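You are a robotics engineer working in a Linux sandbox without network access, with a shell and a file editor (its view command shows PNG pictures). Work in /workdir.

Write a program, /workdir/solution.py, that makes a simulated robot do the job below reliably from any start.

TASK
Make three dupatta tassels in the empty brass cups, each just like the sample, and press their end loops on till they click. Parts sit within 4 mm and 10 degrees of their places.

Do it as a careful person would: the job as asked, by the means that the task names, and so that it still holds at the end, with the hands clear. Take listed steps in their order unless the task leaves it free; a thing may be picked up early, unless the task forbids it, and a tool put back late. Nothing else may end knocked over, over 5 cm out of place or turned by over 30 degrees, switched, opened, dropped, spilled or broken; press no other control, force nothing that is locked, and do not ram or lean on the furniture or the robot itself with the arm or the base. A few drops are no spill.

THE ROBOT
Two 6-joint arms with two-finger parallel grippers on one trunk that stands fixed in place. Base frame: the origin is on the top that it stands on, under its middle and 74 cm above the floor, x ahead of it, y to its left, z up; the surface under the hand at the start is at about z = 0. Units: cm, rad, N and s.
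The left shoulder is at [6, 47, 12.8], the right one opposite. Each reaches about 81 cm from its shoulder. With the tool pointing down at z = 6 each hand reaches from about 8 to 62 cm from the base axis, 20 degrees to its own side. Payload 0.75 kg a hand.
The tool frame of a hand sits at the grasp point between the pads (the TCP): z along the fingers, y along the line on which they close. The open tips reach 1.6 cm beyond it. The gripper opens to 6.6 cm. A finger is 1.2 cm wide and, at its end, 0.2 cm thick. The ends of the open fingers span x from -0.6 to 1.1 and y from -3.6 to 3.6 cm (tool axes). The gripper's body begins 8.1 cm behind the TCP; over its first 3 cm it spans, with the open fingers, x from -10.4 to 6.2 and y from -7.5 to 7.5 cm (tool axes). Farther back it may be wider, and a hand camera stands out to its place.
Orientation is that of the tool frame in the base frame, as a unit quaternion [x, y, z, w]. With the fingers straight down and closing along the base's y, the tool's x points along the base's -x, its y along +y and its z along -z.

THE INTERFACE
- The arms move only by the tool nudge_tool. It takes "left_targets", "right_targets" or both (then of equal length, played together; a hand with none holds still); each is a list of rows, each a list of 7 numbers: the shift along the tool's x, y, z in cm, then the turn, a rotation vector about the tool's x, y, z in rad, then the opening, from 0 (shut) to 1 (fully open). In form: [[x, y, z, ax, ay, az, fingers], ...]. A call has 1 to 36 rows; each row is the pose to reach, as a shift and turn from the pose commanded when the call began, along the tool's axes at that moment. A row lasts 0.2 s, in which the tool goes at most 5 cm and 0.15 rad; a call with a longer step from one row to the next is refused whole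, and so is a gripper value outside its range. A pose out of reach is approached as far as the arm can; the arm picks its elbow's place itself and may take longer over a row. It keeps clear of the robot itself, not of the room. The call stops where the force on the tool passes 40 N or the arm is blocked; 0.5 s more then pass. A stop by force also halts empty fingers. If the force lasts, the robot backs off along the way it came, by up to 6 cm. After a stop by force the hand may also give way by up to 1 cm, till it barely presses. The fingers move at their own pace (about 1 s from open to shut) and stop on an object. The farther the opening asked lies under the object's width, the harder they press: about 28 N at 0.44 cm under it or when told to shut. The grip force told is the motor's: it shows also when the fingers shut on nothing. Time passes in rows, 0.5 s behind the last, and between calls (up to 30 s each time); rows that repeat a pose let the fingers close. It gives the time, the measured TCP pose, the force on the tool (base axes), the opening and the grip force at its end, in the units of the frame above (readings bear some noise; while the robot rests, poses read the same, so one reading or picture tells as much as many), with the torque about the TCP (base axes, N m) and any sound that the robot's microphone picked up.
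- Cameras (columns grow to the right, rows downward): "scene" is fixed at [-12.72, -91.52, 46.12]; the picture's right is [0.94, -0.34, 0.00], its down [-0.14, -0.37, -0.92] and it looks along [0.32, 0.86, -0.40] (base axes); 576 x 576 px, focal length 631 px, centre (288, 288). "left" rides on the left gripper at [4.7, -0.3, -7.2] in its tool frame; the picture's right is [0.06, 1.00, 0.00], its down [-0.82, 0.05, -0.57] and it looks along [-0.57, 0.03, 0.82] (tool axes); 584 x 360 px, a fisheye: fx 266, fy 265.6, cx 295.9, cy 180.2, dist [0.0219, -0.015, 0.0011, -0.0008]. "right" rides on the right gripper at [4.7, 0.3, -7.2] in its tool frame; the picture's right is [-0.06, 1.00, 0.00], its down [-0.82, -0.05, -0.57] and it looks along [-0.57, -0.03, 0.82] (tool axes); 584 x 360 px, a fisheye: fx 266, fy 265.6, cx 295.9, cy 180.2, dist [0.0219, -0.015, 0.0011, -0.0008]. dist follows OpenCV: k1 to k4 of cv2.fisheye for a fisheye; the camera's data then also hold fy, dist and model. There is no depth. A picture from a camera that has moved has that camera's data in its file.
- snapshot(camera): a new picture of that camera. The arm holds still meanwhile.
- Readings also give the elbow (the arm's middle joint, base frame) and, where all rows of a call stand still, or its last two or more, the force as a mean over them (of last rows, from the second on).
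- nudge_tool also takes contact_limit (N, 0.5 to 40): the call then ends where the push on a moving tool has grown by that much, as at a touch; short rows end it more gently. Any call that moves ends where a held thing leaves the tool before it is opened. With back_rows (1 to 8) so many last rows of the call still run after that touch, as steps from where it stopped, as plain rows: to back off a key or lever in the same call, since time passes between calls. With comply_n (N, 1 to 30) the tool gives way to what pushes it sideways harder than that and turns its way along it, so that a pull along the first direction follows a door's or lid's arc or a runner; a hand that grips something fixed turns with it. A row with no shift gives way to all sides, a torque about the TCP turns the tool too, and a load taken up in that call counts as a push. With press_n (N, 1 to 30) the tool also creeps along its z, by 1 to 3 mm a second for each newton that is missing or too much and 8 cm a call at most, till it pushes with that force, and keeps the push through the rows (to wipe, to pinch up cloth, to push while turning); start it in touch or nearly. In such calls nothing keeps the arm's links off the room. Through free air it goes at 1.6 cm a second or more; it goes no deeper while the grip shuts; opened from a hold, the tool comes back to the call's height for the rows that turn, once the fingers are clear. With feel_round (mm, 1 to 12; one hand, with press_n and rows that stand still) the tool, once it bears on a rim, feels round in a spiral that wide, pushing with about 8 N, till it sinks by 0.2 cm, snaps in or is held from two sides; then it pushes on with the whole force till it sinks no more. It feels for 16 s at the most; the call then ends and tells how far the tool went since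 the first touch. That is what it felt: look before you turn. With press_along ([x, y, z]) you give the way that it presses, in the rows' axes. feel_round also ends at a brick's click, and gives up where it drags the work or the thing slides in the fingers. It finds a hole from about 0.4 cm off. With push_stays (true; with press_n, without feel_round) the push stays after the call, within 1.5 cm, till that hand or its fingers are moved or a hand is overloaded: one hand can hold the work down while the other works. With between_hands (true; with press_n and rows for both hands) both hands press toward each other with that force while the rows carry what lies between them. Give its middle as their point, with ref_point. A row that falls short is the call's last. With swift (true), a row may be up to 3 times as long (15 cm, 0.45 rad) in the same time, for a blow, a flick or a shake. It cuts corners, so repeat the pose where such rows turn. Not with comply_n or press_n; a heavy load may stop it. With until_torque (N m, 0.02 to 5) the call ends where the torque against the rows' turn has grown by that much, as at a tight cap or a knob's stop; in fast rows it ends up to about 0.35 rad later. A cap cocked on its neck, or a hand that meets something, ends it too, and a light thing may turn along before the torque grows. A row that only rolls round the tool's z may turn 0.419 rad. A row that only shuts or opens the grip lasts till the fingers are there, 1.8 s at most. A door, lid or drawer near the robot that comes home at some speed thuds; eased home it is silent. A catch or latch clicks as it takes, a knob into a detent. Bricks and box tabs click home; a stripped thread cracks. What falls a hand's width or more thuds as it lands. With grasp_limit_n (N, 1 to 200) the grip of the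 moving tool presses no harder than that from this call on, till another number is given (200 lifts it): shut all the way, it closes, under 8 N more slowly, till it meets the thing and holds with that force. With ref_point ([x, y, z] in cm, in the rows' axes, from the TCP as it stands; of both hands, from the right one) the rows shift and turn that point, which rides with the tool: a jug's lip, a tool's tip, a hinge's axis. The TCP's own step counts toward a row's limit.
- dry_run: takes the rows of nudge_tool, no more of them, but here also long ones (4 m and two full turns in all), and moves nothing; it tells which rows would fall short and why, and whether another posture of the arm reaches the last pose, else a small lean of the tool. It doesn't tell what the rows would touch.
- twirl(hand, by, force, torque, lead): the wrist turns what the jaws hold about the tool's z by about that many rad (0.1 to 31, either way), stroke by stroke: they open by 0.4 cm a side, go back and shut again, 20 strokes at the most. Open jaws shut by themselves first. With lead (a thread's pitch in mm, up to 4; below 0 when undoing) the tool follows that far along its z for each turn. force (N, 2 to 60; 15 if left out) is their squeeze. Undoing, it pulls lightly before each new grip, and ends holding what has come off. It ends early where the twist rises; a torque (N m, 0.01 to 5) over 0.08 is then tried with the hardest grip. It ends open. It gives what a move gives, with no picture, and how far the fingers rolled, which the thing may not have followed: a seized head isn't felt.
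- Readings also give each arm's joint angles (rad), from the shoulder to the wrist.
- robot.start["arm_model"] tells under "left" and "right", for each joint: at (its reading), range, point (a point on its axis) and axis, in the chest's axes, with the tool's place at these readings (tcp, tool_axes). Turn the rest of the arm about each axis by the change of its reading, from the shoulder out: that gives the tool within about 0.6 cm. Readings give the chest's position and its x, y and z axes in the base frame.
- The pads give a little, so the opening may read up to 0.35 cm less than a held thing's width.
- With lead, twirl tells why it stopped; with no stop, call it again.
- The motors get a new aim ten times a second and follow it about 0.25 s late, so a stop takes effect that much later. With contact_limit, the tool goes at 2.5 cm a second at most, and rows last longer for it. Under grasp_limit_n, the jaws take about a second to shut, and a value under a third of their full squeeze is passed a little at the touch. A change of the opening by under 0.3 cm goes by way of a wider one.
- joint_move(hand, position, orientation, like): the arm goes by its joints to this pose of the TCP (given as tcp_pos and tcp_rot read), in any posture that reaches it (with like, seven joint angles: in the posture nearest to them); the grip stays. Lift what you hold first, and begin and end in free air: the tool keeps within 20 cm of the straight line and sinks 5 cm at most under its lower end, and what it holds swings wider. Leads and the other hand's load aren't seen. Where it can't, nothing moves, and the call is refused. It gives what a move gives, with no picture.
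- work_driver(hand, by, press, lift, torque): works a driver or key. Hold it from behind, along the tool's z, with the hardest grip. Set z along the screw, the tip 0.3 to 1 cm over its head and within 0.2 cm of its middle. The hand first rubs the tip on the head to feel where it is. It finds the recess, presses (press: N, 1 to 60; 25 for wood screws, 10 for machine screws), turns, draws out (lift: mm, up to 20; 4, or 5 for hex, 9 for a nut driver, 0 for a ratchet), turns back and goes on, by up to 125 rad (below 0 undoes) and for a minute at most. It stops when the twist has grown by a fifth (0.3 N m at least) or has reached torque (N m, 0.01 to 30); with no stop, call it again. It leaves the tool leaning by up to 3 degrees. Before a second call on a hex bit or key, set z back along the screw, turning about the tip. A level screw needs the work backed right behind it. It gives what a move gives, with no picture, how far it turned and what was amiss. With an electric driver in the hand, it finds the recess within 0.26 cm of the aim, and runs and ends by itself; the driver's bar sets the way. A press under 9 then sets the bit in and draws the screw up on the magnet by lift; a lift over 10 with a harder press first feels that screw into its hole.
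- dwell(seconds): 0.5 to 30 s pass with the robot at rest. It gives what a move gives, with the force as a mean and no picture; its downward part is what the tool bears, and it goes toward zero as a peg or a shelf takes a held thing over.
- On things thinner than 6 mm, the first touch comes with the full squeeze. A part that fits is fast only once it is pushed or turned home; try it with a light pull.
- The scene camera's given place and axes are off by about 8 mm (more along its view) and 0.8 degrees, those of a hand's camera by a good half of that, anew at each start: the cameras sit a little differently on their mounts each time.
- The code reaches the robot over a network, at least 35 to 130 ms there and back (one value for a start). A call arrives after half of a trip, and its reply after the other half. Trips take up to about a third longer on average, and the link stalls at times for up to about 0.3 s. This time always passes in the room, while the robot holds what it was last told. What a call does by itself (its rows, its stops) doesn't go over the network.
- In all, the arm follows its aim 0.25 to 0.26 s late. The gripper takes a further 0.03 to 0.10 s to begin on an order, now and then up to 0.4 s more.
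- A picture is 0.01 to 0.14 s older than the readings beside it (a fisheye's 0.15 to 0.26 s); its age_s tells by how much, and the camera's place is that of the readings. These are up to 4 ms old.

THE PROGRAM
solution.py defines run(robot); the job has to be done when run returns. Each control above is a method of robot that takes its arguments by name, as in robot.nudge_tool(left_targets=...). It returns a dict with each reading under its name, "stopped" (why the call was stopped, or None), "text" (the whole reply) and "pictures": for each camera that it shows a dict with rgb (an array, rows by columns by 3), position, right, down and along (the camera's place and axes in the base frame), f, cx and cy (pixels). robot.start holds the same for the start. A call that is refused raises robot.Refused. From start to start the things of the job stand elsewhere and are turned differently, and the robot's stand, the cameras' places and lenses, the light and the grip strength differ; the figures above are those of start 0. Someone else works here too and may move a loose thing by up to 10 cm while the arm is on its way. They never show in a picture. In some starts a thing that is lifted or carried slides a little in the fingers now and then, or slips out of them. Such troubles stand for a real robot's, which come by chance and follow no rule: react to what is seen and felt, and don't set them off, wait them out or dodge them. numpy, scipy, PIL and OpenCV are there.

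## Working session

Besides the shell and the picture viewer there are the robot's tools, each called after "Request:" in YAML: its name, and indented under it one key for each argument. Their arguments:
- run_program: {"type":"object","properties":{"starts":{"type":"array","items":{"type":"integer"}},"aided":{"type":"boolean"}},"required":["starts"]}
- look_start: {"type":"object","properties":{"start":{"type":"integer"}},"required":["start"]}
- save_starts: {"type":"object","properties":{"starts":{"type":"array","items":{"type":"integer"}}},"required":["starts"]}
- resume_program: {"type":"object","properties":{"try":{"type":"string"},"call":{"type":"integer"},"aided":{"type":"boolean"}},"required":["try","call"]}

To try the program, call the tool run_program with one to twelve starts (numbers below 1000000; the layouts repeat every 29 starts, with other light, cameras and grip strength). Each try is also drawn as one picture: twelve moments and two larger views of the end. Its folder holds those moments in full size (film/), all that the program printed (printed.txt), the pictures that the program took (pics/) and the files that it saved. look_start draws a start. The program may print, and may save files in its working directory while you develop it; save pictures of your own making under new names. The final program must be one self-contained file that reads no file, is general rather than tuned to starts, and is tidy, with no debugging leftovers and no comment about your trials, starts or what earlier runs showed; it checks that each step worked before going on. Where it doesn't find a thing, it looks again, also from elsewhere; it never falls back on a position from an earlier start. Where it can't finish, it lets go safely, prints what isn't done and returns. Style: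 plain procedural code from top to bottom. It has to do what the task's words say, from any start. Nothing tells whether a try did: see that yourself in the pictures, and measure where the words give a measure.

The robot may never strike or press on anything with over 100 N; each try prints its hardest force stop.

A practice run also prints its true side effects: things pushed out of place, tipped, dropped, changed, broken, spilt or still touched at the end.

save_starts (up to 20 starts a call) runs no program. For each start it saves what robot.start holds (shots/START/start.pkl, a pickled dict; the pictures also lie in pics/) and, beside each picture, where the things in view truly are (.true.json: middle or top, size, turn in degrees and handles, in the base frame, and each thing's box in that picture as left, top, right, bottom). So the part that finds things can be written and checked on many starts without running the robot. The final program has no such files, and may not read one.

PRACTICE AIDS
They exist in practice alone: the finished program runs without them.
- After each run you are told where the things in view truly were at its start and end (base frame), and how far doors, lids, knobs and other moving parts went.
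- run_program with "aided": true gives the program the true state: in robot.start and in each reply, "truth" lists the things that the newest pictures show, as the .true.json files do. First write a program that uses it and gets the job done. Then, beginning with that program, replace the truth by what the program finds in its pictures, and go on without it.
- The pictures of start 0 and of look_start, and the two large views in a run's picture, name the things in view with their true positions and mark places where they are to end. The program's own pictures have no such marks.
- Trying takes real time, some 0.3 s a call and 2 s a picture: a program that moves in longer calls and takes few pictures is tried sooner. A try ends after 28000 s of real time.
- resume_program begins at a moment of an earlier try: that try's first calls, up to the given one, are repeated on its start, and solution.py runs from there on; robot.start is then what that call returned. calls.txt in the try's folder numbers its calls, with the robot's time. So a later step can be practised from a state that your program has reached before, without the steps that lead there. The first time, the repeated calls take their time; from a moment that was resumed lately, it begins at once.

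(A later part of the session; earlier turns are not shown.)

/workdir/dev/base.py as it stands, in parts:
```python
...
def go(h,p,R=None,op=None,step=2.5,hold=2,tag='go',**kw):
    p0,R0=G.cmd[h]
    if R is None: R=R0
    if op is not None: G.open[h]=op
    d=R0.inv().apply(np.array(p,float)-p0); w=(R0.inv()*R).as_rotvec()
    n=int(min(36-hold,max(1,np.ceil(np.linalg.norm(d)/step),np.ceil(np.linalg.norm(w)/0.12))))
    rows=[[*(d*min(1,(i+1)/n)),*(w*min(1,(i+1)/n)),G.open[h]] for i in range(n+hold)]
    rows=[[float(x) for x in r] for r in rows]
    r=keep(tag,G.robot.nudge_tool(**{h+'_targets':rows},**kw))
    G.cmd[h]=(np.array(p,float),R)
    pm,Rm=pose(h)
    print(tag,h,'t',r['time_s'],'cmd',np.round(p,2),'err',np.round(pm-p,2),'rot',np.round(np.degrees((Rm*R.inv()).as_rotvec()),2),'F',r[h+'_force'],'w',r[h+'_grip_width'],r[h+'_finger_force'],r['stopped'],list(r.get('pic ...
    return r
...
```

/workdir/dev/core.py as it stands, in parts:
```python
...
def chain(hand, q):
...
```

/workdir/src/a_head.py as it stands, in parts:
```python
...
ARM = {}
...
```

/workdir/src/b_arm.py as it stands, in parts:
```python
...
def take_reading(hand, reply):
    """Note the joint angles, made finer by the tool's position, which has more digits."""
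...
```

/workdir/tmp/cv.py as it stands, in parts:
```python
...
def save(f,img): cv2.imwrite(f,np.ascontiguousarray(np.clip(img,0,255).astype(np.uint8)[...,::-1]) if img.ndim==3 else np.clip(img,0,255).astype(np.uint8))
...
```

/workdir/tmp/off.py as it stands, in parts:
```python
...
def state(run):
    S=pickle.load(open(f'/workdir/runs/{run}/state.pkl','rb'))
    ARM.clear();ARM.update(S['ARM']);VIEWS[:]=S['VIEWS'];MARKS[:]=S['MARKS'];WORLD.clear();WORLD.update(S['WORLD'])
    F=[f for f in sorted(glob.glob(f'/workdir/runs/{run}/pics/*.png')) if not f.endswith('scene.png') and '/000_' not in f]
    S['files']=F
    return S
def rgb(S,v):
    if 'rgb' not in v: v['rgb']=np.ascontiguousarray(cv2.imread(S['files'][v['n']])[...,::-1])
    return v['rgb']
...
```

```bash
cd /workdir; cat runs/008_start22/out.txt | cut -c1-220
```

```text
[('cap', 13, array([40.73, -9.3 ,  0.35])), ('bead', 12, array([ 26.13, -14.88,   0.41])), ('cap', 12, array([49.61,  7.31, -0.03])), ('spare', 11, array([ 29.18, -10.5 ,   0.39])), ('cap', 11, array([19.26, 11.  , -0.04
MOVE tassel [33.73 46.86  0.8 ] to [32.63  3.06  1.63] left 18 rooms 1.3 3.7 headings [-15.3  -58.78] 71.3 call 52 pic 23
travel left 11 3.1 2
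  located [-0.08  0.05  0.  ] by size [-0.05  0.01  0.11] match 1.0 | truth-est [ 0.06 -0.2   0.  ] tilt 0
  located [-0.15  0.03  0.  ] by size [-0.03  0.01  0.04] match 0.94 | truth-est [ 0.2  -0.23 -0.  ] tilt 0
  gripped 1.74 32.8 off [ 0.27 -0.05 -0.02] moved [-0.01 -0.01 -0.02]
  load [-0.11 -0.02  0.01] by size [-0.11 -0.02  0.01] axis [-0.25  0.   -0.97] match 0.96 width 1.74 | truth-est [ 0.27 -0.23  0.07] tilt 0
travel left 44 0.8 4
  load [ 0.01 -0.   -0.02] by size [ 0.01 -0.   -0.02] axis [-0.25  0.   -0.97] match 0.96 width 1.74 | truth-est [ 0.17 -0.41 -0.11] tilt 4
  hover [-0.04  0.02 -0.  ]
  lowered [-0.01  0.07  0.06] [-0.6, -2.2, 5.2] 1.74 | truth-est [ 0.08 -0.42 -0.19] tilt 3
  lowered [-0.03  0.08  0.33] [-0.1, 0.1, 12.5] 1.74 | truth-est [ 0.1  -0.44 -0.11] tilt 4
  located [-0.07  0.13 -0.03] by size [-0.1   0.16  0.44] match 1.0 | truth-est [-0.06 -0.18  0.2 ] tilt 0
  tip [ 0.52 -0.71 13.  ] (25.275541, -0.01000000000000005, 15.4000000000001, -0.04693409110675617)
MOVE tassel [33.72 41.07  0.8 ] to [32.66 10.06  1.61] left 18 rooms 1.9 3.7 headings [-27.07 -54.18] 121.9 call 72 pic 28
travel left 28 0.9 3
  located [-0.12  0.03  0.  ] by size [-0.04  0.02  0.08] match 1.0 | truth-est [ 0.1  -0.21  0.  ] tilt 0
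  located [-0.08  0.07  0.  ] by size [ 0.03 -0.01 -0.04] match 1.0 | truth-est [ 0.18 -0.27  0.  ] tilt 0
  gripped 1.76 33.2 off [ 0.09  0.03 -0.03] moved [-0.02 -0.02 -0.07]
  load [-0.1  -0.01 -0.  ] by size [-0.1  -0.01 -0.  ] axis [-0.26 -0.01 -0.97] match 0.96 width 1.76 | truth-est [ 0.09 -0.18  0.04] tilt 1
travel left 33 0.8 4
  load [ 0.01 -0.   -0.  ] by size [ 0.01 -0.   -0.  ] axis [-0.26 -0.01 -0.96] match 0.93 width 1.76 | truth-est [ 0.1  -0.35 -0.16] tilt 3
  hover [ 0.02 -0.    0.03]
  lowered [ 0.34 -0.4   1.04] [1.8, -2.3, 19.3] 1.76 | truth-est [ 0.1  -0.26 -0.15] tilt 5
  lowered [ 0.22 -0.39  0.82] [0.7, -0.4, 14.2] 1.76 | truth-est [ 0.12 -0.27 -0.18] tilt 9
  located [-0.15  0.14 -0.01] by size [-0.11  0.14  0.42] match 0.83 | truth-est [-0.01 -0.1   0.2 ] tilt 0
  tip [-0.14  0.15 13.  ] (21.86152, -5.551115123125783e-17, 14.400000000000086, 0.015300434864976262)
MOVE tassel [33.75 35.28  0.8 ] to [32.63 17.06  1.65] left 18 rooms 2.9 3.6 headings [-22.9  -48.35] 149.0 call 89 pic 33
travel left 19 1.2 3
  located [-0.1   0.03 -0.  ] by size [-0.02  0.01  0.05] match 1.0 | truth-est [ 0.05 -0.21  0.  ] tilt 0
  located [-0.15  0.05  0.  ] by size [ 0. -0. -0.] match 0.94 | truth-est [ 0.2  -0.26  0.  ] tilt 0
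  gripped 1.77 33.4 off [ 0.15 -0.09 -0.12] moved [-0.01  0.01 -0.06]
  load [-0.07 -0.02 -0.02] by size [-0.07 -0.02 -0.02] axis [-0.25  0.01 -0.97] match 0.96 width 1.77 | truth-est [ 0.22 -0.22 -0.04] tilt 1
travel left 16 0.8 4
  load [-0.   -0.01  0.  ] by size [-0.   -0.01  0.  ] axis [-0.25  0.01 -0.97] match 1.0 width 1.77 | truth-est [ 0.17 -0.42 -0.21] tilt 4
  hover [-0.03  0.02 -0.07]
  lowered [-0.02  0.01 -0.08] [0.5, -1.6, 5.0] 1.77 | truth-est [ 0.2  -0.47 -0.17] tilt 5
  lowered [ 0.03 -0.07  0.34] [-3.8, 2.3, 17.1] 1.77 | truth-est [ 0.25 -0.39 -0.23] tilt 6
  located [-0.15  0.17 -0.05] by size [-0.13  0.13  0.45] match 1.0 | truth-est [ 0.02 -0.13  0.2 ] tilt 0
  tip [-0.18  0.22 13.  ] (22.083958, -5.551115123125783e-17, 14.350000000000085, -0.023827660432981713)
MOVE cap [49.61  7.31 -0.03] to [32.63 17.06  1.65] left 18 rooms 3.2 3.9 headings [-42.3  -48.35] 170.7 call 105 pic 38
travel left 17 0.9 2
  located [0.02 0.05 0.03] by size [-0.08  0.07  0.19] match 0.98 | truth-est [-0.13 -0.16 -0.  ] tilt 0
  located [-0.05  0.04 -0.  ] by size [-0.06  0.05  0.07] match 0.92 | truth-est [-0.08 -0.2   0.  ] tilt 0
  gripped 2.54 33.1 off [-0.19 -0.21 -0.14] moved [0.15 0.17 0.01]
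  load [-0.02  0.02 -0.01] by size [-0.04  0.02  0.02] axis [-0.3   0.   -0.95] match 0.87 width 2.51 | truth-est [-0.02 -0.18  0.04] tilt 1
travel left 15 1.8 2
  load [ 0. -0.  0.] by size [-0.02 -0.    0.03] axis [-0.3   0.   -0.95] match 0.87 width 2.51 | truth-est [-0.03 -0.19  0.1 ] tilt 1
  located [0.06 0.   0.  ] by size [-0.07  0.06  0.31] match 1.0 | truth-est [-0.04 -0.14  0.2 ] tilt 0
  tip [-0.1   0.19 13.  ] (17.97856, -5.551115123125783e-17, 14.300000000000084, -0.0670351473131989) below [-0.09  0.17 -0.05] | truth-est [-0.13  0.04  0.15] tilt 0
  hover [-0.01 -0.01 -0.09]
  lowered [-0.    0.07  0.05] [1.0, -0.8, 5.1] 2.51 | truth-est [-0.02 -0.22  0.1 ] tilt 0
  lowered [-0.1  -0.04  0.05] [-0.3, -0.4, 3.8] 2.51 | truth-est [-0.03 -0.21  0.1 ] tilt 1
  located [-0.24  0.22 -0.  ] by size [ 0.02 -0.02 -0.04] match 0.92 | truth-est [ 0.01 -0.19  0.  ] tilt 0
MOVE cap [19.26 11.   -0.04] to [32.66 10.06  1.61] left 18 rooms 6.1 2.0 headings [-69.78 -54.18] 202.6 call 127 pic 45
travel left 12 2.4 3
  located [0.03 0.06 0.04] by size [-0.04  0.1   0.19] match 0.98 | truth-est [-0.09 -0.16 -0.  ] tilt 0
  located [-0.06  0.06 -0.  ] by size [ 0.02 -0.04 -0.04] match 0.9 | truth-est [-0.03 -0.22  0.  ] tilt 0
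  gripped 2.53 33.6 off [-0.02 -0.01 -0.18] moved [-0.   0.1 -0.1]
  load [0.02 0.   0.01] by size [0.01 0.   0.03] axis [-0.31 -0.   -0.95] match 0.81 width 2.53 | truth-est [-0.09 -0.29  0.01] tilt 0
travel left 17 1.8 4
  load [-0.01 -0.01 -0.  ] by size [ 0.   -0.01 -0.02] axis [-0.31 -0.   -0.95] match 0.84 width 2.53 | truth-est [ 0.07 -0.22 -0.02] tilt 0
  located [ 0.02 -0.02  0.  ] by size [-0.07  0.08  0.36] match 0.82 | truth-est [-0.02 -0.08  0.2 ] tilt 0
  tip [-0.12  0.11 13.  ] (18.146427, -5.551115123125783e-17, 14.350000000000085, 0.017955341229112652) below [-0.14  0.12 -0.01] | truth-est [-0.16  0.04  0.19] tilt 0
  hover [ 0.02  0.02 -0.01]
  lowered [ 0.04 -0.06 -0.  ] [0.3, -0.2, 5.6] 2.53 | truth-est [ 0.02 -0.3  -0.01] tilt 0
  lowered [ 0.04 -0.08  0.09] [1.4, 0.3, 4.7] 2.51 | truth-est [ 0.01 -0.29 -0.04] tilt 0
  located [-0.11  0.18  0.  ] by size [ 0.03 -0.04 -0.09] match 0.78 | truth-est [-0.05 -0.24  0.  ] tilt 0
MOVE cap [40.73 -9.3   0.35] to [32.63  3.06  1.63] right 18 rooms 0.4 4.4 headings [17.35 61.99] 229.7 call 147 pic 52
travel left 19 3.6 2
travel right 23 6.5 2
  located [-0.05  0.01  0.05] by size [-0.08 -0.02  0.16] match 0.98 | truth-est [ 0.03 -0.11 -0.  ] tilt 0
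  located [-0.02 -0.   -0.  ] by size [-0.08 -0.02  0.08] match 0.95 | truth-est [ 0.05 -0.11  0.  ] tilt 0
  gripped 2.34 33.2 off [ 0.05 -0.07 -0.05] moved [ 0.    0.09 -0.03]
  load [-0.03  0.01 -0.02] by size [-0.09  0.01  0.08] axis [-0.31  0.   -0.95] match 0.83 width 2.34 | truth-est [ 0.14 -0.05  0.01] tilt 1
travel right 22 1.8 3
  load [ 0.   -0.01  0.  ] by size [-0.04 -0.01  0.08] axis [-0.31  0.   -0.95] match 0.84 width 2.34 | truth-est [ 0.03 -0.03 -0.04] tilt 0
  located [-0.04  0.03  0.  ] by size [-0.04 -0.07  0.26] match 0.94 | truth-est [-0.03 -0.21  0.2 ] tilt 0
  tip [-0.11  0.13 13.  ] (21.294489, -5.551115123125783e-17, 14.70000000000009, -0.1609766448349339) below [-0.11  0.16 -0.03] | truth-est [-0.13 -0.06  0.17] tilt 0
  hover [ 0.05 -0.04 -0.06]
  lowered [ 0.04  0.08 -0.13] [8.5, 17.1, 4.1] 2.34 | truth-est [ 0.04 -0.06  0.  ] tilt 0
  lowered [ 0.07 -0.07 -0.03] [-2.5, -2.9, 5.8] 2.34 | truth-est [ 0.01 -0.01 -0.02] tilt 0
  located [-0.03  0.03  0.  ] by size [-0.01 -0.02  0.03] match 0.82 | truth-est [-0.   -0.08 -0.  ] tilt 0
MOVE bead [48.14 -1.61  0.01] to [32.63 17.06  1.65] left 18 rooms 3.6 3.9 headings [-49.08 -48.35] 259.1 call 167 pic 59
travel right 28 2.8 2
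travel left 31 3.5 3
  located [ 0.03  0.01 -0.01] by size [ 0.07 -0.07 -0.17] match 1.0 | truth-est [-0.07 -0.1  -0.  ] tilt 0
  located [ 0.03  0.02 -0.  ] by size [-0.  0.  0.] match 0.95 | truth-est [-0.09 -0.12  0.  ] tilt 0
  gripped 2.54 33.2 off [-0.3  -0.01 -0.23] moved [-0.01  0.02  0.02]
  load [0.01 0.01 0.  ] by size [ 0.02  0.01 -0.02] axis [-0.3  -0.   -0.95] match 1.0 width 2.54 | truth-est [-0.08 -0.22  0.  ] tilt 1
travel left 19 1.8 2
  load [0.01 0.   0.  ] by size [ 0.02  0.   -0.02] axis [-0.3  -0.   -0.95] match 1.0 width 2.54 | truth-est [-0.03 -0.12  0.12] tilt 0
  located [ 0.02 -0.02  0.  ] by size [ 0.04 -0.05 -0.17] match 0.82 | truth-est [-0.01 -0.17  0.  ] tilt 0
  tip [-0.1   0.15 13.  ] (12.482429, 0.00999999999999994, 14.350000000000062, -0.029462833177539692) below [-0.22  0.2   6.75] | truth-est [-0.13  0.04  0.15] tilt 0
  hover [ 0.05 -0.02 -0.02]
  lowered [-0.    0.01  0.38] [0.6, -0.1, 4.0] 2.54 | truth-est [-0.02 -0.12  0.07] tilt 1
  load [ 0. -0.  0.] by size [ 0.02 -0.   -0.02] axis [-0.3  -0.   -0.95] match 1.0 width 2.54 | truth-est [-0.   -0.22  0.08] tilt 0
  located [ 0.04 -0.03  0.  ] by size [ 0.02 -0.02 -0.06] match 0.88 | truth-est [-0.02 -0.16  0.  ] tilt 0
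  tip [-0.11  0.16 13.  ] (13.121547, -5.551115123125783e-17, 14.350000000000062, -0.036213562807153356) below [-0.2   0.19  6.75] | truth-est [-0.13  0.04  0.15] tilt 0
  hover [-0.01 -0.03  0.03]
  lowered [ 0.05 -0.1   0.25] [0.2, -0.2, 5.4] 2.54 | truth-est [-0.07 -0.13  0.1 ] tilt 1
  lowered [ 0.05 -0.03  0.06] [-0.1, -0.4, 4.2] 2.54 | truth-est [-0.07 -0.2   0.09] tilt 0
  located [-0.1   0.17  0.  ] by size [-0.01  0.01  0.01] match 0.98 | truth-est [-0.03 -0.24  0.  ] tilt 0
MOVE bead [ 26.13 -14.88   0.41] to [32.63  3.06  1.63] right 18 rooms 1.7 4.6 headings [27.92 61.99] 304.2 call 199 pic 69
travel left 15 5.0 2
travel right 20 6.9 2
  located [-0.04 -0.01 -0.01] by size [ 0.09  0.04 -0.17] match 0.92 | truth-est [ 0.01 -0.11 -0.  ] tilt 0
  located [-0.03 -0.03 -0.  ] by size [ 0.  0. -0.] match 0.92 | truth-est [ 0.04 -0.08  0.  ] tilt 0
  gripped 2.52 32.9 off [0.07 0.03 0.01] moved [ 0.03 -0.03 -0.04]
  load [0.   0.01 0.  ] by size [ 0.01  0.01 -0.02] axis [-0.31  0.   -0.95] match 0.79 width 2.52 | truth-est [ 0.11 -0.14 -0.01] tilt 0
travel right 24 1.8 3
  load [-0. -0. -0.] by size [ 0.02 -0.   -0.04] axis [-0.31  0.   -0.95] match 0.89 width 2.52 | truth-est [-0.01 -0.07 -0.04] tilt 1
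  located [-0.03  0.05 -0.  ] by size [ 0.01  0.02 -0.06] match 0.78 | truth-est [ 0.03 -0.14  0.  ] tilt 0
  tip [-0.13  0.17 13.  ] (10.612083, -5.551115123125783e-17, 14.750000000000068, -0.1931797043781105) below [-0.06  0.08  6.77] | truth-est [-0.13 -0.06  0.17] tilt 0
  hover [-0.02 -0.04 -0.05]
  lowered [-0.03 -0.01 -0.12] [8.3, 16.8, 4.5] 2.52 | truth-est [ 0.02 -0.01 -0.01] tilt 2
  lowered [-0.04 -0.02  0.03] [0.4, 3.1, 5.7] 2.52 | truth-est [ 0.04 -0.11  0.02] tilt 2
  located [-0.16  0.13 -0.  ] by size [-0.02 -0.03  0.06] match 1.0 | truth-est [ 0.03 -0.09  0.  ] tilt 0
MOVE bead [39.99 16.67 -0.  ] to [32.66 10.06  1.61] left 10 rooms 1.0 3.3 headings [-41.74 -54.18] 333.2 call 219 pic 76
travel right 27 4.7 2
travel left 21 2.2 3
  located [0.01 0.03 0.  ] by size [ 0.13 -0.1  -0.39] match 1.0 | truth-est [ 0.  -0.2 -0. ] tilt 0
  located [-0.02 -0.    0.  ] by size [ 0.02 -0.01 -0.03] match 1.0 | truth-est [ 0.02 -0.2  -0.  ] tilt 0
  gripped 2.58 32.6 off [ 0.02  0.13 -0.  ] moved [-0.05 -0.01 -0.03]
  load [ 0.    0.01 -0.  ] by size [ 0.03  0.01 -0.05] axis [-0.17 -0.   -0.98] match 1.0 width 2.58 | truth-est [-0.04 -0.22 -0.06] tilt 2
travel left 54 1.2 4
  load [ 0. -0.  0.] by size [ 0.05 -0.01 -0.08] axis [-0.17 -0.   -0.98] match 0.93 width 2.58 | truth-est [-0.08 -0.21 -0.02] tilt 1
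  located [-0.   -0.06  0.  ] by size [ 0.04 -0.05 -0.22] match 0.82 | truth-est [-0.05 -0.18  0.  ] tilt 0
  tip [-0.09  0.09 13.  ] (7.312677, 0.00999999999999994, 14.350000000000062, 0.01557791606718499) below [-0.11  0.12  6.79] | truth-est [-0.16  0.04  0.19] tilt 0
  hover [-0.03  0.06 -0.04]
  lowered [-0.02  0.03  0.12] [-0.1, -1.3, 3.5] 2.58 | truth-est [-0.05 -0.17 -0.04] tilt 1
  lowered [ 0.09 -0.05  0.17] [0.0, -1.6, 5.3] 2.58 | truth-est [-0.06 -0.19 -0.02] tilt 1
  located [-0.06  0.11  0.  ] by size [-0.01  0.01  0.03] match 1.0 | truth-est [-0.09 -0.17  0.  ] tilt 0
MOVE pearl [ 10.82 -17.98   0.01] to [32.63 17.06  1.65] left 18 rooms 6.5 4.2 headings [-85.76 -48.35] 364.4 call 242 pic 83
travel left 23 3.6 2
  located [ 0.09  0.04 -0.01] by size [ 0.05 -0.41 -0.74] match 0.98 | truth-est [-0.11 -0.16  0.  ] tilt 0
  located [0.01 0.03 0.  ] by size [-0.01  0.05  0.05] match 0.72 | truth-est [-0.12 -0.19  0.  ] tilt 0
  gripped 1.77 33.2 off [-0.01  0.04  0.05] moved [-0.    0.01  0.01]
  load [-0.04  0.01 -0.02] by size [ 0.16 -0.01 -0.37] axis [-0.3   0.   -0.95] match 0.5 width 1.77 | truth-est [-0.14 -0.19  0.04] tilt 0
travel left 32 1.8 4
  load [0.   0.01 0.  ] by size [ 0.09  0.01 -0.15] axis [-0.3   0.   -0.95] match 0.67 width 1.77 | truth-est [-0.   -0.18 -0.  ] tilt 0
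  located [-0.01 -0.03  0.  ] by size [-0.01  0.01  0.04] match 0.98 | truth-est [-0.02 -0.2   0.  ] tilt 0
  tip [-0.09  0.13 13.  ] (8.279342, 0.00999999999999994, 14.40000000000003, -0.02869151001706346) below [-0.11  0.14  8.35] | truth-est [-0.13  0.04  0.15] tilt 0
  hover [0.01 0.02 0.06]
  lowered [ 0.03 -0.1   0.04] [1.1, 0.7, 5.3] 1.77 | truth-est [-0.07 -0.19  0.01] tilt 0
  lowered [ 0.1  -0.05  0.09] [-0.1, -0.5, 3.9] 1.77 | truth-est [-0.04 -0.24 -0.04] tilt 0
  located [-0.16  0.18 -0.  ] by size [ 0.01 -0.01 -0.03] match 0.95 | truth-est [-0.07 -0.24  0.  ] tilt 0
MOVE pearl [40.54 -0.82  0.  ] to [32.66 10.06  1.61] left 18 rooms 1.4 3.6 headings [-54.15 -54.18] 395.2 call 263 pic 90
travel left 16 2.4 3
  located [ 0.04  0.02 -0.  ] by size [ 0.14 -0.17 -0.39] match 0.98 | truth-est [-0.08 -0.1  -0.  ] tilt 0
  located [-0.    0.04 -0.  ] by size [-0.04  0.05  0.06] match 0.88 | truth-est [-0.08 -0.14  0.  ] tilt 0
  gripped 1.84 32.7 off [ 0.05 -0.    0.04] moved [ 0.01 -0.04  0.14]
  load [-0.06  0.01 -0.03] by size [ 0.01  0.01 -0.15] axis [-0.3   0.   -0.95] match 0.7 width 1.84 | truth-est [-0.05 -0.2  -0.  ] tilt 1
travel left 16 1.6 4
  load [-0.03 -0.01 -0.02] by size [ 0.1  -0.02 -0.24] axis [-0.3   0.   -0.95] match 0.67 width 1.84 | truth-est [-0.02 -0.16  0.  ] tilt 1
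  located [-0.01  0.03  0.  ] by size [-0.02  0.02  0.07] match 1.0 | truth-est [-0.09 -0.2   0.  ] tilt 0
  tip [-0.09  0.13 13.  ] (8.3127365, 0.00999999999999994, 14.35000000000003, -0.009824301583362713) below [-0.07  0.14  8.39] | truth-est [-0.16  0.04  0.19] tilt 0
  hover [-0.03 -0.02  0.07]
  lowered [-0.07 -0.03  0.26] [0.2, -0.1, 5.5] 1.84 | truth-est [-0.09 -0.16  0.03] tilt 1
  lowered [-0.07 -0.    0.4 ] [-0.5, -0.3, 5.4] 1.84 | truth-est [-0.09 -0.18 -0.05] tilt 1
  located [-0.17  0.13 -0.  ] by size [ 0.01 -0.01 -0.03] match 1.0 | truth-est [ 0.01 -0.19  0.  ] tilt 0
MOVE pearl [ 25.82 -23.57   0.39] to [32.63  3.06  1.63] right 18 rooms 1.2 4.7 headings [79.76 61.99] 422.1 call 283 pic 97
travel left 19 7.8 2
travel right 22 6.7 2
  located [ 0.01 -0.07  0.01] by size [-0.   -0.01  0.01] match 0.82 | truth-est [-0.03 -0.06  0.  ] tilt 0
  located [-0.02 -0.06  0.  ] by size [-0.02 -0.07  0.07] match 0.57 | truth-est [-0.01 -0.   -0.  ] tilt 0
  gripped 1.81 33.3 off [0.03 0.04 0.02] moved [0.1  0.03 0.03]
  load not seen 0.37037037037037035
travel right 28 1.8 3
  load [-0.07  0.02 -0.04] by size [-0.27  0.    0.31] axis [-0.31 -0.   -0.95] match 0.76 width 1.81 | truth-est [0.05 0.03 0.03] tilt 1
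  located [ 0.01 -0.01  0.  ] by size [-0.02 -0.04  0.1 ] match 0.98 | truth-est [ 0.02 -0.08  0.  ] tilt 0
  tip [-0.1   0.15 13.  ] (9.462221, 0.019999999999999934, 14.750000000000036, -0.15432658028951526) below [-0.15  0.12  8.37] | truth-est [-0.13 -0.06  0.17] tilt 0
  hover [-0.03 -0.01 -0.08]
  lowered [0.03 0.06 0.05] [9.9, 19.3, 4.2] 1.81 | truth-est [ 0.04 -0.06  0.02] tilt 0
  lowered [-0.03  0.    0.23] [10.0, 18.0, 2.0] 1.81 | truth-est [-0.   -0.1   0.02] tilt 0
  located [-0.09 -0.01  0.  ] by size [ 0.16  0.27 -0.57] match 0.5 | truth-est [-0.05  6.95  0.  ] tilt 0
MOVE loop [ 32.1  -34.63   0.01] to [32.63  3.06  1.63] right 18 rooms 1.3 5.2 headings [40.36 61.99] 453.8 call 306 pic 104
travel right 25 6.6 2
  located [ 0.01 -0.03 -0.01] by size [ 0.05  0.04 -0.11] match 0.88 | truth-est [-0.   -0.14 -0.  ] tilt 0
  located [-0.03  0.02  0.  ] by size [-0.01 -0.    0.01] match 0.92 | truth-est [ 0.02 -0.16 -0.  ] tilt 0
  gripped 1.26 32.7 off [ 0.06 -0.04  0.03] moved [-0.03 -0.01 -0.06]
  load [ 0.01 -0.01  0.  ] by size [ 0.01 -0.01  0.  ] axis [-0.31 -0.   -0.95] match 0.93 width 1.26 | truth-est [ 0.05 -0.16  0.01] tilt 1
travel right 28 1.8 3
  load [-0.  0. -0.] by size [ 0.04  0.01 -0.07] axis [-0.31 -0.   -0.95] match 1.0 width 1.26 | truth-est [-0.01 -0.14 -0.03] tilt 1
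  not located 0.35
  tip [-0.87  0.88 13.  ] (3.8371975, -0.07000000000000002, 15.100000000000017, -1.1337272909812512) below [-0.09 -0.01 10.67] | truth-est [-0.13  0.04  0.17] tilt 0
  hover [-0.02  0.11  0.01]
  lowered [-0.03  0.14 -0.17] [10.1, 20.2, 4.2] 1.26 | truth-est [-0.03 -0.17 -0.01] tilt 1
  press 3 [-0.25 -0.2  -1.24] [2.5, 2.2, 4.9] 1.26  | truth-est [-0.01 -0.13  0.04] tilt 2
  press 6 [-0.36 -0.28 -1.88] [1.9, 1.4, 3.4] 1.26  | truth-est [-0.   -0.06 -0.02] tilt 3
  press 10 [-0.49 -0.58 -2.55] [0.2, -0.2, 3.0] 1.26  | truth-est [ 0.03 -0.06 -0.05] tilt 4
  press 14 [-0.66 -0.87 -3.32] [-1.1, -2.7, 2.5] 1.26  | truth-est [ 0.   -0.06 -0.08] tilt 5
  press 18 [-0.92 -1.11 -3.74] [1.5, 5.1, 6.8] 1.26  | truth-est [ 0.06 -0.02 -0.06] tilt 6
  press 23 [-1.21 -1.31 -4.2 ] [-2.0, -1.6, 7.5] 1.26  | truth-est [ 0.05 -0.03 -0.1 ] tilt 7
  press 28 [-1.65 -1.4  -4.98] [-2.1, 4.3, 9.2] 1.26  | truth-est [ 0.09  0.06 -0.12] tilt 9
  not located 0.22580645161290322
MOVE loop [ 30.16 -15.85   0.41] to [32.63 17.06  1.65] left 26 rooms 1.8 4.7 headings [-68.97 -48.35] 492.2 call 334 pic 110
travel right 28 3.2 2
travel left 36 3.0 2
  located [ 0.06  0.   -0.01] by size [ 0.08 -0.18 -0.27] match 1.0 | truth-est [-0.12 -0.16 -0.  ] tilt 0
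  located [ 0.02 -0.02 -0.  ] by size [-0.02  0.04  0.03] match 0.96 | truth-est [-0.14 -0.14  0.  ] tilt 0
  gripped 1.18 32.8 off [-0.29 -0.06 -0.14] moved [-0.01  0.06 -0.18]
  load not seen None
travel left 31 1.8 3
  load not seen None
  located [-0.01  0.02  0.  ] by size [-0.01  0.01  0.02] match 0.92 | truth-est [-0.06 -0.26  0.  ] tilt 0
  tip [-0.08  0.19 13.  ] (2.0217896, -0.060000000000000026, 14.400000000000007, -0.07751896132165756) below [-0.17  0.2  10.65] | truth-est [-0.13  0.04  0.15] tilt 0
  hover [0.07 0.01 0.06]
  lowered [ 0.08 -0.02  0.08] [0.3, 0.8, 5.1] 1.18 | truth-est [-0.02 -0.14  0.02] tilt 0
  press 3 [-0.    0.06 -0.01] [3.5, -4.2, 12.1] 1.18  | truth-est [-0.04 -0.21  0.01] tilt 0
  press 6 [-0.02  0.05 -0.03] [4.1, -4.5, 15.5] 1.18  | truth-est [-0.03 -0.2   0.03] tilt 0
  press 10 [-0.23  0.05 -0.06] [4.0, -5.5, 20.7] 1.18  | truth-est [-0.01 -0.2   0.06] tilt 1
  press 14 [-0.37  0.34 -0.25] [4.1, -4.1, 20.6] 1.19  | truth-est [-0.07 -0.19  0.25] tilt 2
  press 18 [-0.59  0.53 -0.55] [5.6, -6.0, 26.0] 1.14  | truth-est [ 0.05 -0.29  0.55] tilt 3
  press 23 [-0.65  0.66 -0.63] [5.9, -5.7, 31.6] 1.14  | truth-est [ 0.01 -0.32  0.63] tilt 4
  press 28 [-0.8   0.84 -0.67] [8.0, -6.6, 37.5] 1.15  | truth-est [ 0.05 -0.3   0.67] tilt 5
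  located [0.02 0.01 0.  ] by size [ 0.09 -0.09 -0.16] match 1.0 | truth-est [-0.04 -0.17  0.2 ] tilt 0
MOVE loop [10.09 -2.83 -0.  ] to [32.66 10.06  1.61] right 26 rooms 1.6 2.9 headings [99.71 64.96] 537.6 call 364 pic 116
travel left 14 6.4 2
travel right 29 3.5 2
  located [-0.04 -0.03  0.  ] by size [ 0.01 -0.04  0.06] match 1.0 | truth-est [-0.06 -0.03 -0.  ] tilt 0
  located [-0.    0.02 -0.  ] by size [ 0.02 -0.17  0.11] match 0.93 | truth-est [-0.05 -0.06  0.  ] tilt 0
  gripped 1.18 33.4 off [-0.02 -0.04 -0.05] moved [-0.03  0.03  0.04]
  load not seen None
travel right 24 1.8 3
  load not seen None
  located [-0.05 -0.1   0.  ] by size [-0.03 -0.05  0.08] match 0.85 | truth-est [ 0.06 -0.09  0.  ] tilt 0
  tip [-0.21  0.19 13.  ] (3.0957038, -0.09000000000000001, 14.700000000000012, -0.2687602004539369) below [-0.22  0.03 10.69] | truth-est [-0.16  0.04  0.19] tilt 0
  hover [0.01 0.06 0.12]
  lowered [-0.07 -0.03 -0.28] [11.3, 24.4, 5.6] 1.18 | truth-est [ 0.02 -0.13  0.02] tilt 0
  press 3 [-0.1  -0.08 -0.01] [7.2, 12.9, 16.1] 1.18  | truth-est [ 0.04 -0.07  0.01] tilt 0
  press 6 [-0.19 -0.34 -0.04] [-6.2, -12.9, 7.4] 1.18  | truth-est [ 0.04 -0.01 -0.06] tilt 4
  press 10 [-0.28 -0.46 -0.4 ] [5.0, 8.9, 17.5] 1.2  | truth-est [ 0.12  0.21 -0.1 ] tilt 30
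  press 14 [-0.31 -0.55 -0.59] [5.0, 12.7, 21.0] 1.16  | truth-est [ 0.16  0.3  -0.11] tilt 41
  press 18 [-0.38 -0.64 -0.73] [3.0, 4.2, 19.6] 1.19  | truth-est [ 0.22  0.38 -0.07] tilt 46
STOPPED 389 stopped in row 2 (right hand): the force on the tool passed its limit at 40 N (the readings are from after the stop); the commanded pose is now the measured one
Traceback (most recent call last):
  File "solution.py", line 1321, in run
    try: main(Spy(robot))
         ~~~~^^^^^^^^^^^^
  File "solution.py", line 1341, in main
    while any(len(s['parts'])==LAYERS.index(kind) for s in STACKS): add_part(kind)
                                                                    ~~~~~~~~^^^^^^
  File "solution.py", line 1293, in add_part
    (seat_tassel if kind == "tassel" else thread)(hand, stacks[stack], gives[stack][hand, tilt][2])
    ~~~~~~~~~~~~~~~~~~~~~~~~~~~~~~~~~~~~~~~~~~~~~^^^^^^^^^^^^^^^^^^^^^^^^^^^^^^^^^^^^^^^^^^^^^^^^^^
  File "solution.py", line 1204, in thread
    press(hand, np.r_[tip[:2], seat[2]], heading)
    ~~~~~^^^^^^^^^^^^^^^^^^^^^^^^^^^^^^^^^^^^^^^^
  File "solution.py", line 1177, in press
    reply = send(hand, [goal + lag + force * torque / STIFFNESS] * 2)
  File "solution.py", line 256, in send
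    raise Trouble(f"the {hand} hand was stopped: {reply['stopped']}")
<run_path>.Trouble: the right hand was stopped: stopped in row 2 (right hand): the force on the tool passed its limit at 40 N (the readings are from after the stop); the commanded pose is now the measured one
END t 571.1 calls 389 pics 121 cpu 97
```

View /workdir/runs/008_start22/film.png

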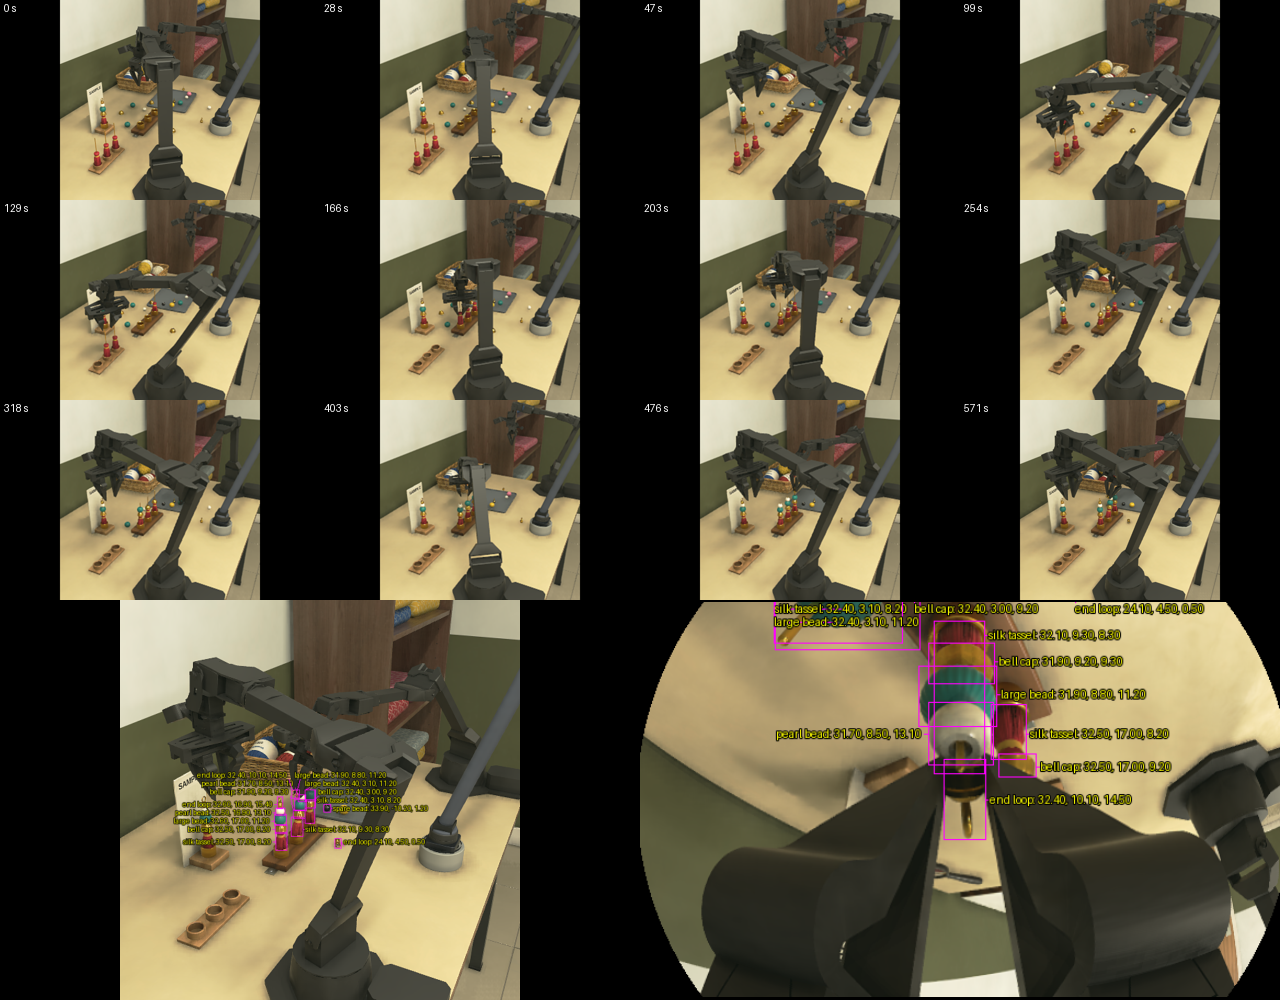

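```bash
cd /workdir; grep -v "^travel" runs/008_start15/out.txt | cut -c1-200 | tail -42 | grep -v "located\|hover"; cat > tmp/a1.py <<'E'
from off import *
S=state('008_start22')
for i,(n,k,r,a) in enumerate(S['CALLS']):
    if 350<=i+1<=362 and n=='nudge_tool':
        print(i+1,[x for x in r if x not in ('truth',) and not x.startswith(('left','right'))], r['text'][:60], '...', r['text'][-200:].replace('\n',' '))
E
cd tmp; python3 a1.py | head -20
```

```text
  tip [-0.14  0.02 13.  ] (21.365156, -5.551115123125783e-17, 14.500000000000087, 0.08401348777322878)
MOVE cap [ 22.47 -38.86  -0.01] to [38.24  2.2   1.63] right 18 rooms 1.4 4.3 headings [71.29 56.77] 180.1 call 111 pic 38
  gripped 2.38 32.6 off [-0.05  0.09 -0.01] moved [ 0.   -0.01 -0.02]
  load [-0.1  -0.   -0.06] by size [-0.15 -0.01  0.03] axis [-0.31  0.   -0.95] match 0.93 width 2.38 | truth-est [0.18 0.74 0.03] tilt 1
  load [0.02 0.   0.01] by size [-0.05 -0.    0.15] axis [-0.31  0.   -0.95] match 0.8 width 2.38 | truth-est [-0.58  0.87 -0.23] tilt 2
  tip [-0.05  0.05 13.  ] (22.128275, -5.551115123125783e-17, 14.65000000000009, -0.07497339047789414) below [-0.07  0.08 -0.03] | truth-est [-0.74  0.8   0.17] tilt 0
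  lowered [-0.19 -0.07 -1.19] [13.4, 20.6, 4.7] 2.38 | truth-est [-0.49  1.01 -0.34] tilt 7
  lowered [0.07 0.03 0.11] [0.5, 1.8, 11.3] 2.38 | truth-est [-0.55  0.91 -0.16] tilt 3
MOVE cap [38.05 23.55 -0.02] to [38.5  16.2   1.63] left 26 rooms 0.8 3.9 headings [-81.19 -43.46] 219.3 call 134 pic 45
  gripped 2.51 32.9 off [-0.15  0.13 -0.02] moved [-0.16  0.01 -0.05]
  load [0.   0.02 0.  ] by size [-0.01  0.02  0.02] axis [-0.44 -0.   -0.9 ] match 0.72 width 2.51 | truth-est [-1.01  0.78  0.06] tilt 0
  load [ 0.1  -0.03  0.05] by size [ 0.05 -0.03  0.15] axis [-0.44 -0.   -0.9 ] match 0.82 width 2.52 | truth-est [-0.88  0.77 -0.24] tilt 4
  tip [-0.11  0.02 13.  ] (18.680363, -5.551115123125783e-17, 14.500000000000087, 0.06046533038282231) below [-0.15  0.03 -0.03] | truth-est [-1.1   0.8   0.17] tilt 0
  lowered [ 0.   -0.   -0.09] [1.2, 0.5, 4.4] 2.52 | truth-est [-0.89  0.78 -0.24] tilt 5
  lowered [ 0.14 -0.09  0.09] [1.0, -1.3, 8.0] 2.52 | truth-est [-0.93  0.77 -0.14] tilt 4
MOVE cap [53.51  2.97 -0.02] to [38.38  9.2   1.61] right 34 rooms 1.4 0.6 headings [46.45 60.05] 259.7 call 158 pic 52
Traceback (most recent call last):
  File "solution.py", line 1321, in run
    try: main(Spy(robot))
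         ~~~~^^^^^^^^^^^^
  File "solution.py", line 1341, in main
    while any(len(s['parts'])==LAYERS.index(kind) for s in STACKS): add_part(kind)
                                                                    ~~~~~~~~^^^^^^
  File "solution.py", line 1292, in add_part
    pick(hand, parts[part], tilt, takes[part][hand, tilt][2])
    ~~~~^^^^^^^^^^^^^^^^^^^^^^^^^^^^^^^^^^^^^^^^^^^^^^^^^^^^^
  File "solution.py", line 1101, in pick
    raise Trouble(f"the {kind} is not between the fingers")
<run_path>.Trouble: the cap is not between the fingers
END t 274.5 calls 164 pics 54 cpu 56
350 ['stopped', 'text', 'time_s', 'chest position', 'chest axes'] time_s: 524.0
left_tcp_pos: [32.23, 17.95, 16.82]
left_tcp_r ... 63] right_elbow: [1.28, -48.05, 43.02] left joints allow a turn about the tool's z of: [2.967, -2.967] chest position: [0.0, 0.01, 12.8] chest axes: [[1.0, 0.0, 0.0], [0.0, 1.0, 0.0], [0.0, 0.0, 1.0]]
351 ['stopped', 'text', 'time_s', 'chest position', 'chest axes'] time_s: 524.9
left_tcp_pos: [32.28, 17.9, 16.82]
left_tcp_ro ... 63] right_elbow: [1.28, -48.05, 43.02] left joints allow a turn about the tool's z of: [2.967, -2.967] chest position: [0.0, 0.01, 12.8] chest axes: [[1.0, 0.0, 0.0], [0.0, 1.0, 0.0], [0.0, 0.0, 1.0]]
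353 ['stopped', 'text', 'time_s', 'chest position', 'chest axes'] time_s: 526.6
left_tcp_pos: [32.3, 17.87, 16.25]
left_tcp_ro ... 63] right_elbow: [1.28, -48.05, 43.02] left joints allow a turn about the tool's z of: [2.967, -2.967] chest position: [0.0, 0.01, 12.8] chest axes: [[1.0, 0.0, 0.0], [0.0, 1.0, 0.0], [0.0, 0.0, 1.0]]
354 ['stopped', 'text', 'time_s', 'chest position', 'chest axes', 'heard'] time_s: 527.6
left_tcp_pos: [32.23, 17.93, 15.77]
left_tcp_r ... 8.05, 43.02] left joints allow a turn about the tool's z of: [2.967, -2.967] chest position: [0.0, 0.01, 12.8] chest axes: [[1.0, 0.0, 0.0001], [0.0, 1.0, 0.0001], [-0.0001, -0.0001, 1.0]] heard: snap
355 ['stopped', 'text', 'time_s', 'chest position', 'chest axes'] time_s: 528.5
left_tcp_pos: [32.22, 17.91, 15.75]
left_tcp_r ... w: [1.28, -48.05, 43.02] left joints allow a turn about the tool's z of: [2.967, -2.967] chest position: [0.0, 0.01, 12.8] chest axes: [[1.0, 0.0, 0.0002], [0.0, 1.0, 0.0001], [-0.0002, -0.0001, 1.0]]
356 ['stopped', 'text', 'time_s', 'chest position', 'chest axes'] time_s: 529.5
left_tcp_pos: [32.01, 17.91, 15.71]
left_tcp_r ... w: [1.28, -48.05, 43.02] left joints allow a turn about the tool's z of: [2.967, -2.967] chest position: [0.0, 0.01, 12.8] chest axes: [[1.0, 0.0, 0.0002], [0.0, 1.0, 0.0001], [-0.0002, -0.0001, 1.0]]
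357 ['stopped', 'text', 'time_s', 'chest position', 'chest axes'] time_s: 530.5
left_tcp_pos: [31.87, 18.17, 15.53]
```

```bash
cd /workdir/tmp; cat cv.py; cat > a2.py <<'E'
from off import *
S=state('008_start22')
A=S['ALL']
ims=[rgb(S,A[k])[:260,170:430] for k in (100,101,102,103,104-0,108)]
print([(A[k]['call'],A[k]['hand']) for k in (100,101,102,103,104,108)])
save(np.vstack([np.hstack(ims[:3]),np.hstack(ims[3:])]))
E
rm -f a.png; python3 a2.py; ls -la a.png
```

```text
import pickle,numpy as np,cv2,sys
from scipy.optimize import least_squares
from scipy.spatial.transform import Rotation as Rot
from scipy import ndimage as ndi
np.set_printoptions(suppress=True,precision=2,linewidth=200)
def proj(c,X):
    r=np.hypot(X[...,0],X[...,1])+1e-12; th=np.arctan2(r,X[...,2]); k=c['dist']
    td=th*(1+k[0]*th**2+k[1]*th**4+k[2]*th**6+k[3]*th**8)
    return np.stack([c['cx']+c['f']*td*X[...,0]/r,c['cy']+c['fy']*td*X[...,1]/r],-1)
def ray(c,U):
    x=(U[...,0]-c['cx'])/c['f'];y=(U[...,1]-c['cy'])/c['fy'];td=np.hypot(x,y)+1e-12;th=td.copy();k=c['dist']
    for _ in range(6): th=td/(1+k[0]*th**2+k[1]*th**4+k[2]*th**6+k[3]*th**8)
    return np.stack([np.sin(th)*x/td,np.sin(th)*y/td,np.cos(th)],-1)
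def RC(c): return Rot.from_matrix(np.array([c['right'],c['down'],c['along']]).T).as_matrix()
def samp(img,U):
    return cv2.remap(img,U[...,0].astype(np.float32),U[...,1].astype(np.float32),cv2.INTER_CUBIC,borderMode=cv2.BORDER_REPLICATE)
def circ(c,img,d,a):
    # refine direction d, angular radius a
    for it in range(3):
        e1=np.cross(d,[0,1,0]);e1/=np.linalg.norm(e1);e2=np.cross(d,e1)
        ph=np.linspace(0,2*np.pi,40,endpoint=False)[:,None]; w=max(0.35*a/(it+1),3/266); rr=a+np.linspace(-w,w,31)[None]
        D=d+np.tan(rr)[...,None]*(np.cos(ph)[...,None]*e1+np.sin(ph)[...,None]*e2)
        P=samp(img,proj(c,D))
        P=np.log(P+10); P=np.concatenate([P-P.mean(-1,keepdims=True),0.35*P.mean(-1,keepdims=True)],-1)
        g=np.linalg.norm(ndi.gaussian_filter1d(P,1.5,axis=1,order=1),axis=-1)
        k=g[:,2:-2].argmax(1)+2; r=rr[0][k]; x=np.tan(r)*np.cos(ph[:,0]);y=np.tan(r)*np.sin(ph[:,0])
        s=least_squares(lambda v:(np.hypot(x-v[0],y-v[1])-v[2])*266,[0,0,a],loss='cauchy',f_scale=0.5)
        d=d+s.x[0]*e1+s.x[1]*e2;d/=np.linalg.norm(d);a=np.arctan(s.x[2])
    return d,a,np.mean(abs(s.fun)<0.8)
def blobs(c):
    img=c['rgb'].astype(np.float32); hsv=cv2.cvtColor(cv2.GaussianBlur(c['rgb'],(0,0),0.8),cv2.COLOR_RGB2HSV).astype(int)
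    H,S,V=hsv[...,0]*2,hsv[...,1],hsv[...,2]
    out=[]
    for n,m in dict(teal=(H>140)&(H<200)&(S>90)&(V>40),white=(S<65)&(V>135),pink=((H>325)|(H<5))&(S>60)&(S<170)&(V>110),yel=(H>35)&(H<58)&(S>165)&(V>140)).items():
        m=ndi.binary_fill_holes(ndi.binary_opening(m)); lab,k=ndi.label(m)
        for i in range(1,k+1):
            y,x=np.nonzero(lab==i)
            if len(x)<25 or len(x)>4000 or y.min()<2: continue
            U=np.stack([x,y],-1).astype(float);D=ray(c,U);d=D.mean(0);d/=np.linalg.norm(d)
            a=np.sqrt(2*np.mean(np.sum((D-d)**2,1)))
            d2,a2,q=circ(c,img,d,a)
            if q>0.6 and abs(a2/a-1)<0.4: out.append((n,d2,a2,q))
    return out
def load(run):
    L=pickle.load(open(f'/workdir/runs/{run}/log.pkl','rb'))
    for t,r in L:
        for n,c in r.get('pictures',{}).items():
            if c['rgb'].ndim<3: c['rgb']=cv2.imdecode(c['rgb'],1)
    return L
def pics(L):
    last={};out=[]
    for tag,r in L:
        last.update({k:v for k,v in r.items() if k!='pictures'})
        for n,c in r.get('pictures',{}).items():
            c=dict(c);c['name']=n;c['tag']=tag;c['read']=dict(last);out.append(c)
    return out
def save(f,img): cv2.imwrite(f,np.ascontiguousarray(np.clip(img,0,255).astype(np.uint8)[...,::-1]) if img.ndim==3 else np.clip(img,0,255).astype(np.uint8))
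def grid(ims,cols):
    ims=list(ims)
    while len(ims)%cols: ims.append(np.zeros_like(ims[0]))
    return np.vstack([np.hstack(ims[i:i+cols]) for i in range(0,len(ims),cols)])
[(294, 'right'), (300, 'right'), (302, 'right'), (306, 'right'), (308, 'right'), (322, 'right')]Traceback (most recent call last):
  File "/workdir/tmp/a2.py", line 6, in <module>
    save(np.vstack([np.hstack(ims[:3]),np.hstack(ims[3:])]))
    ~~~~^^^^^^^^^^^^^^^^^^^^^^^^^^^^^^^^^^^^^^^^^^^^^^^^^^^^
TypeError: save() missing 1 required positional argument: 'img'
ls: cannot access 'a.png': No such file or directory
```

```bash
cd /workdir/tmp; sed -i 's/^save(np/save("a.png",np/' a2.py; python3 a2.py; cat > a3.py <<'E'
from off import *
S=state(sys.argv[1]);a,b=int(sys.argv[2]),int(sys.argv[3])
C=S['CALLS']
for i in range(a-1,b):
    n,k,r,A=C[i]
    if n!='nudge_tool': print(i+1,n,k.get('camera'));continue
    h='left' if 'left_targets' in k else 'right'
    take_reading(h,r);q=ARM[h]['q']
    aim=C[i+1][3][h][0]
    print(i+1,h[0],len(k[h+'_targets']),'q',np.round(q,3),'aim-q',np.round((aim-q)*1e3).astype(int),'p',chain(h,q)[0],'F',r[h+'_force'],r[h+'_grip_width'])
E
python3 a3.py 008_start22 292 306;python3 a3.py 008_start15 120 132
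```

```text
[(294, 'right'), (300, 'right'), (302, 'right'), (306, 'right'), (308, 'right'), (322, 'right')]
292 snapshot right
293 r 18 q [1.08 0.58 0.88 0.   1.36 0.07] aim-q [  3  -1 -22   3   5   6] p [33.25  3.8  18.51] F [-9.4, -19.0, -7.7] 1.81
294 snapshot right
295 r 4 q [1.08 0.54 1.03 0.   1.26 0.07] aim-q [  3 -44  -4   3  -8   7] p [32.57  3.03 15.92] F [11.4, 20.2, 4.2] 1.81
296 r 2 q [1.08 0.54 1.02 0.01 1.26 0.07] aim-q [  1 -45 -17   1   3   6] p [32.5   3.18 16.41] F [-0.1, -0.1, -7.3] 1.81
297 r 2 q [1.08 0.54 1.02 0.01 1.27 0.07] aim-q [  2 -45 -16  -2   3   7] p [32.53  3.2  16.65] F [-0.6, -1.2, -7.1] 1.81
298 r 2 q [1.08 0.54 1.01 0.01 1.27 0.07] aim-q [  1 -46 -12  -2   1   7] p [32.52  3.23 16.86] F [-0.4, -1.9, -6.5] 1.81
299 r 2 q [1.09 0.54 1.01 0.   1.27 0.08] aim-q [  0 -45  -4   1   4  -4] p [32.51  3.16 16.78] F [10.0, 19.0, 3.5] 1.81
300 snapshot right
301 r 5 q [1.09 0.53 1.06 0.   1.22 0.07] aim-q [  1 -48   4   1  -8  -5] p [32.56  3.21 15.76] F [9.9, 19.3, 4.2] 1.81
302 snapshot right
303 r 4 q [1.09 0.53 1.1  0.   1.18 0.07] aim-q [  0 -47   4   1 -12  -4] p [32.5   3.16 14.56] F [10.0, 18.0, 2.0] 1.81
304 r 1 q [1.09 0.53 1.1  0.   1.18 0.07] aim-q [  0 -46   1   2  -5   2] p [32.56  3.2  14.53] F [8.3, 14.8, 0.6] 3.22
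305 r 7 q [1.09 0.48 0.9  0.   1.43 0.07] aim-q [ -2 -41 -23   2   7   2] p [31.78  1.78 23.2 ] F [0.7, 1.2, -7.4] 3.22
306 snapshot right
120 snapshot right
121 r 21 q [0.99 0.73 0.63 0.06 1.47 0.07] aim-q [  1  -1 -25  -1  12  -2] p [38.77  3.01 18.36] F [-13.2, -20.1, -8.4] 2.38
122 snapshot right
123 r 4 q [0.99 0.65 0.83 0.06 1.34 0.07] aim-q [  2 -31  12   0  -5  -6] p [38.32  2.38 16.64] F [11.4, 17.3, 10.3] 2.38
124 r 2 q [0.99 0.65 0.81 0.06 1.36 0.07] aim-q [  1 -28  -2   1  -5  -3] p [38.11  2.34 17.14] F [1.2, 0.9, 0.3] 2.38
125 r 2 q [0.99 0.66 0.83 0.06 1.35 0.07] aim-q [-2 -3 -4  1  0 -5] p [38.04  2.25 16.26] F [1.3, 0.7, 4.6] 2.38
126 r 2 q [0.99 0.66 0.83 0.05 1.35 0.07] aim-q [ -3 -34 -16   0  -3  -3] p [38.08  2.24 16.16] F [0.3, -0.6, -3.9] 2.38
127 r 2 q [0.99 0.66 0.83 0.06 1.35 0.07] aim-q [ -3 -37 -19   3   4  -3] p [38.06  2.27 16.2 ] F [-0.8, -1.8, -5.1] 2.38
128 snapshot right
129 r 4 q [0.99 0.66 0.89 0.06 1.29 0.06] aim-q [ -3 -49  -7   2  -2   0] p [38.01  2.21 14.4 ] F [13.4, 20.6, 4.7] 2.38
130 snapshot right
131 r 8 q [0.99 0.65 1.04 0.06 1.12 0.06] aim-q [-2  1  0  2  2  3] p [38.24  2.27 10.41] F [0.5, 1.8, 11.3] 2.38
132 r 1 q [0.99 0.66 1.05 0.06 1.12 0.06] aim-q [-1 -6 -6  2  2  3] p [38.2   2.12  9.81] F [1.8, 2.8, 5.1] 3.75
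```

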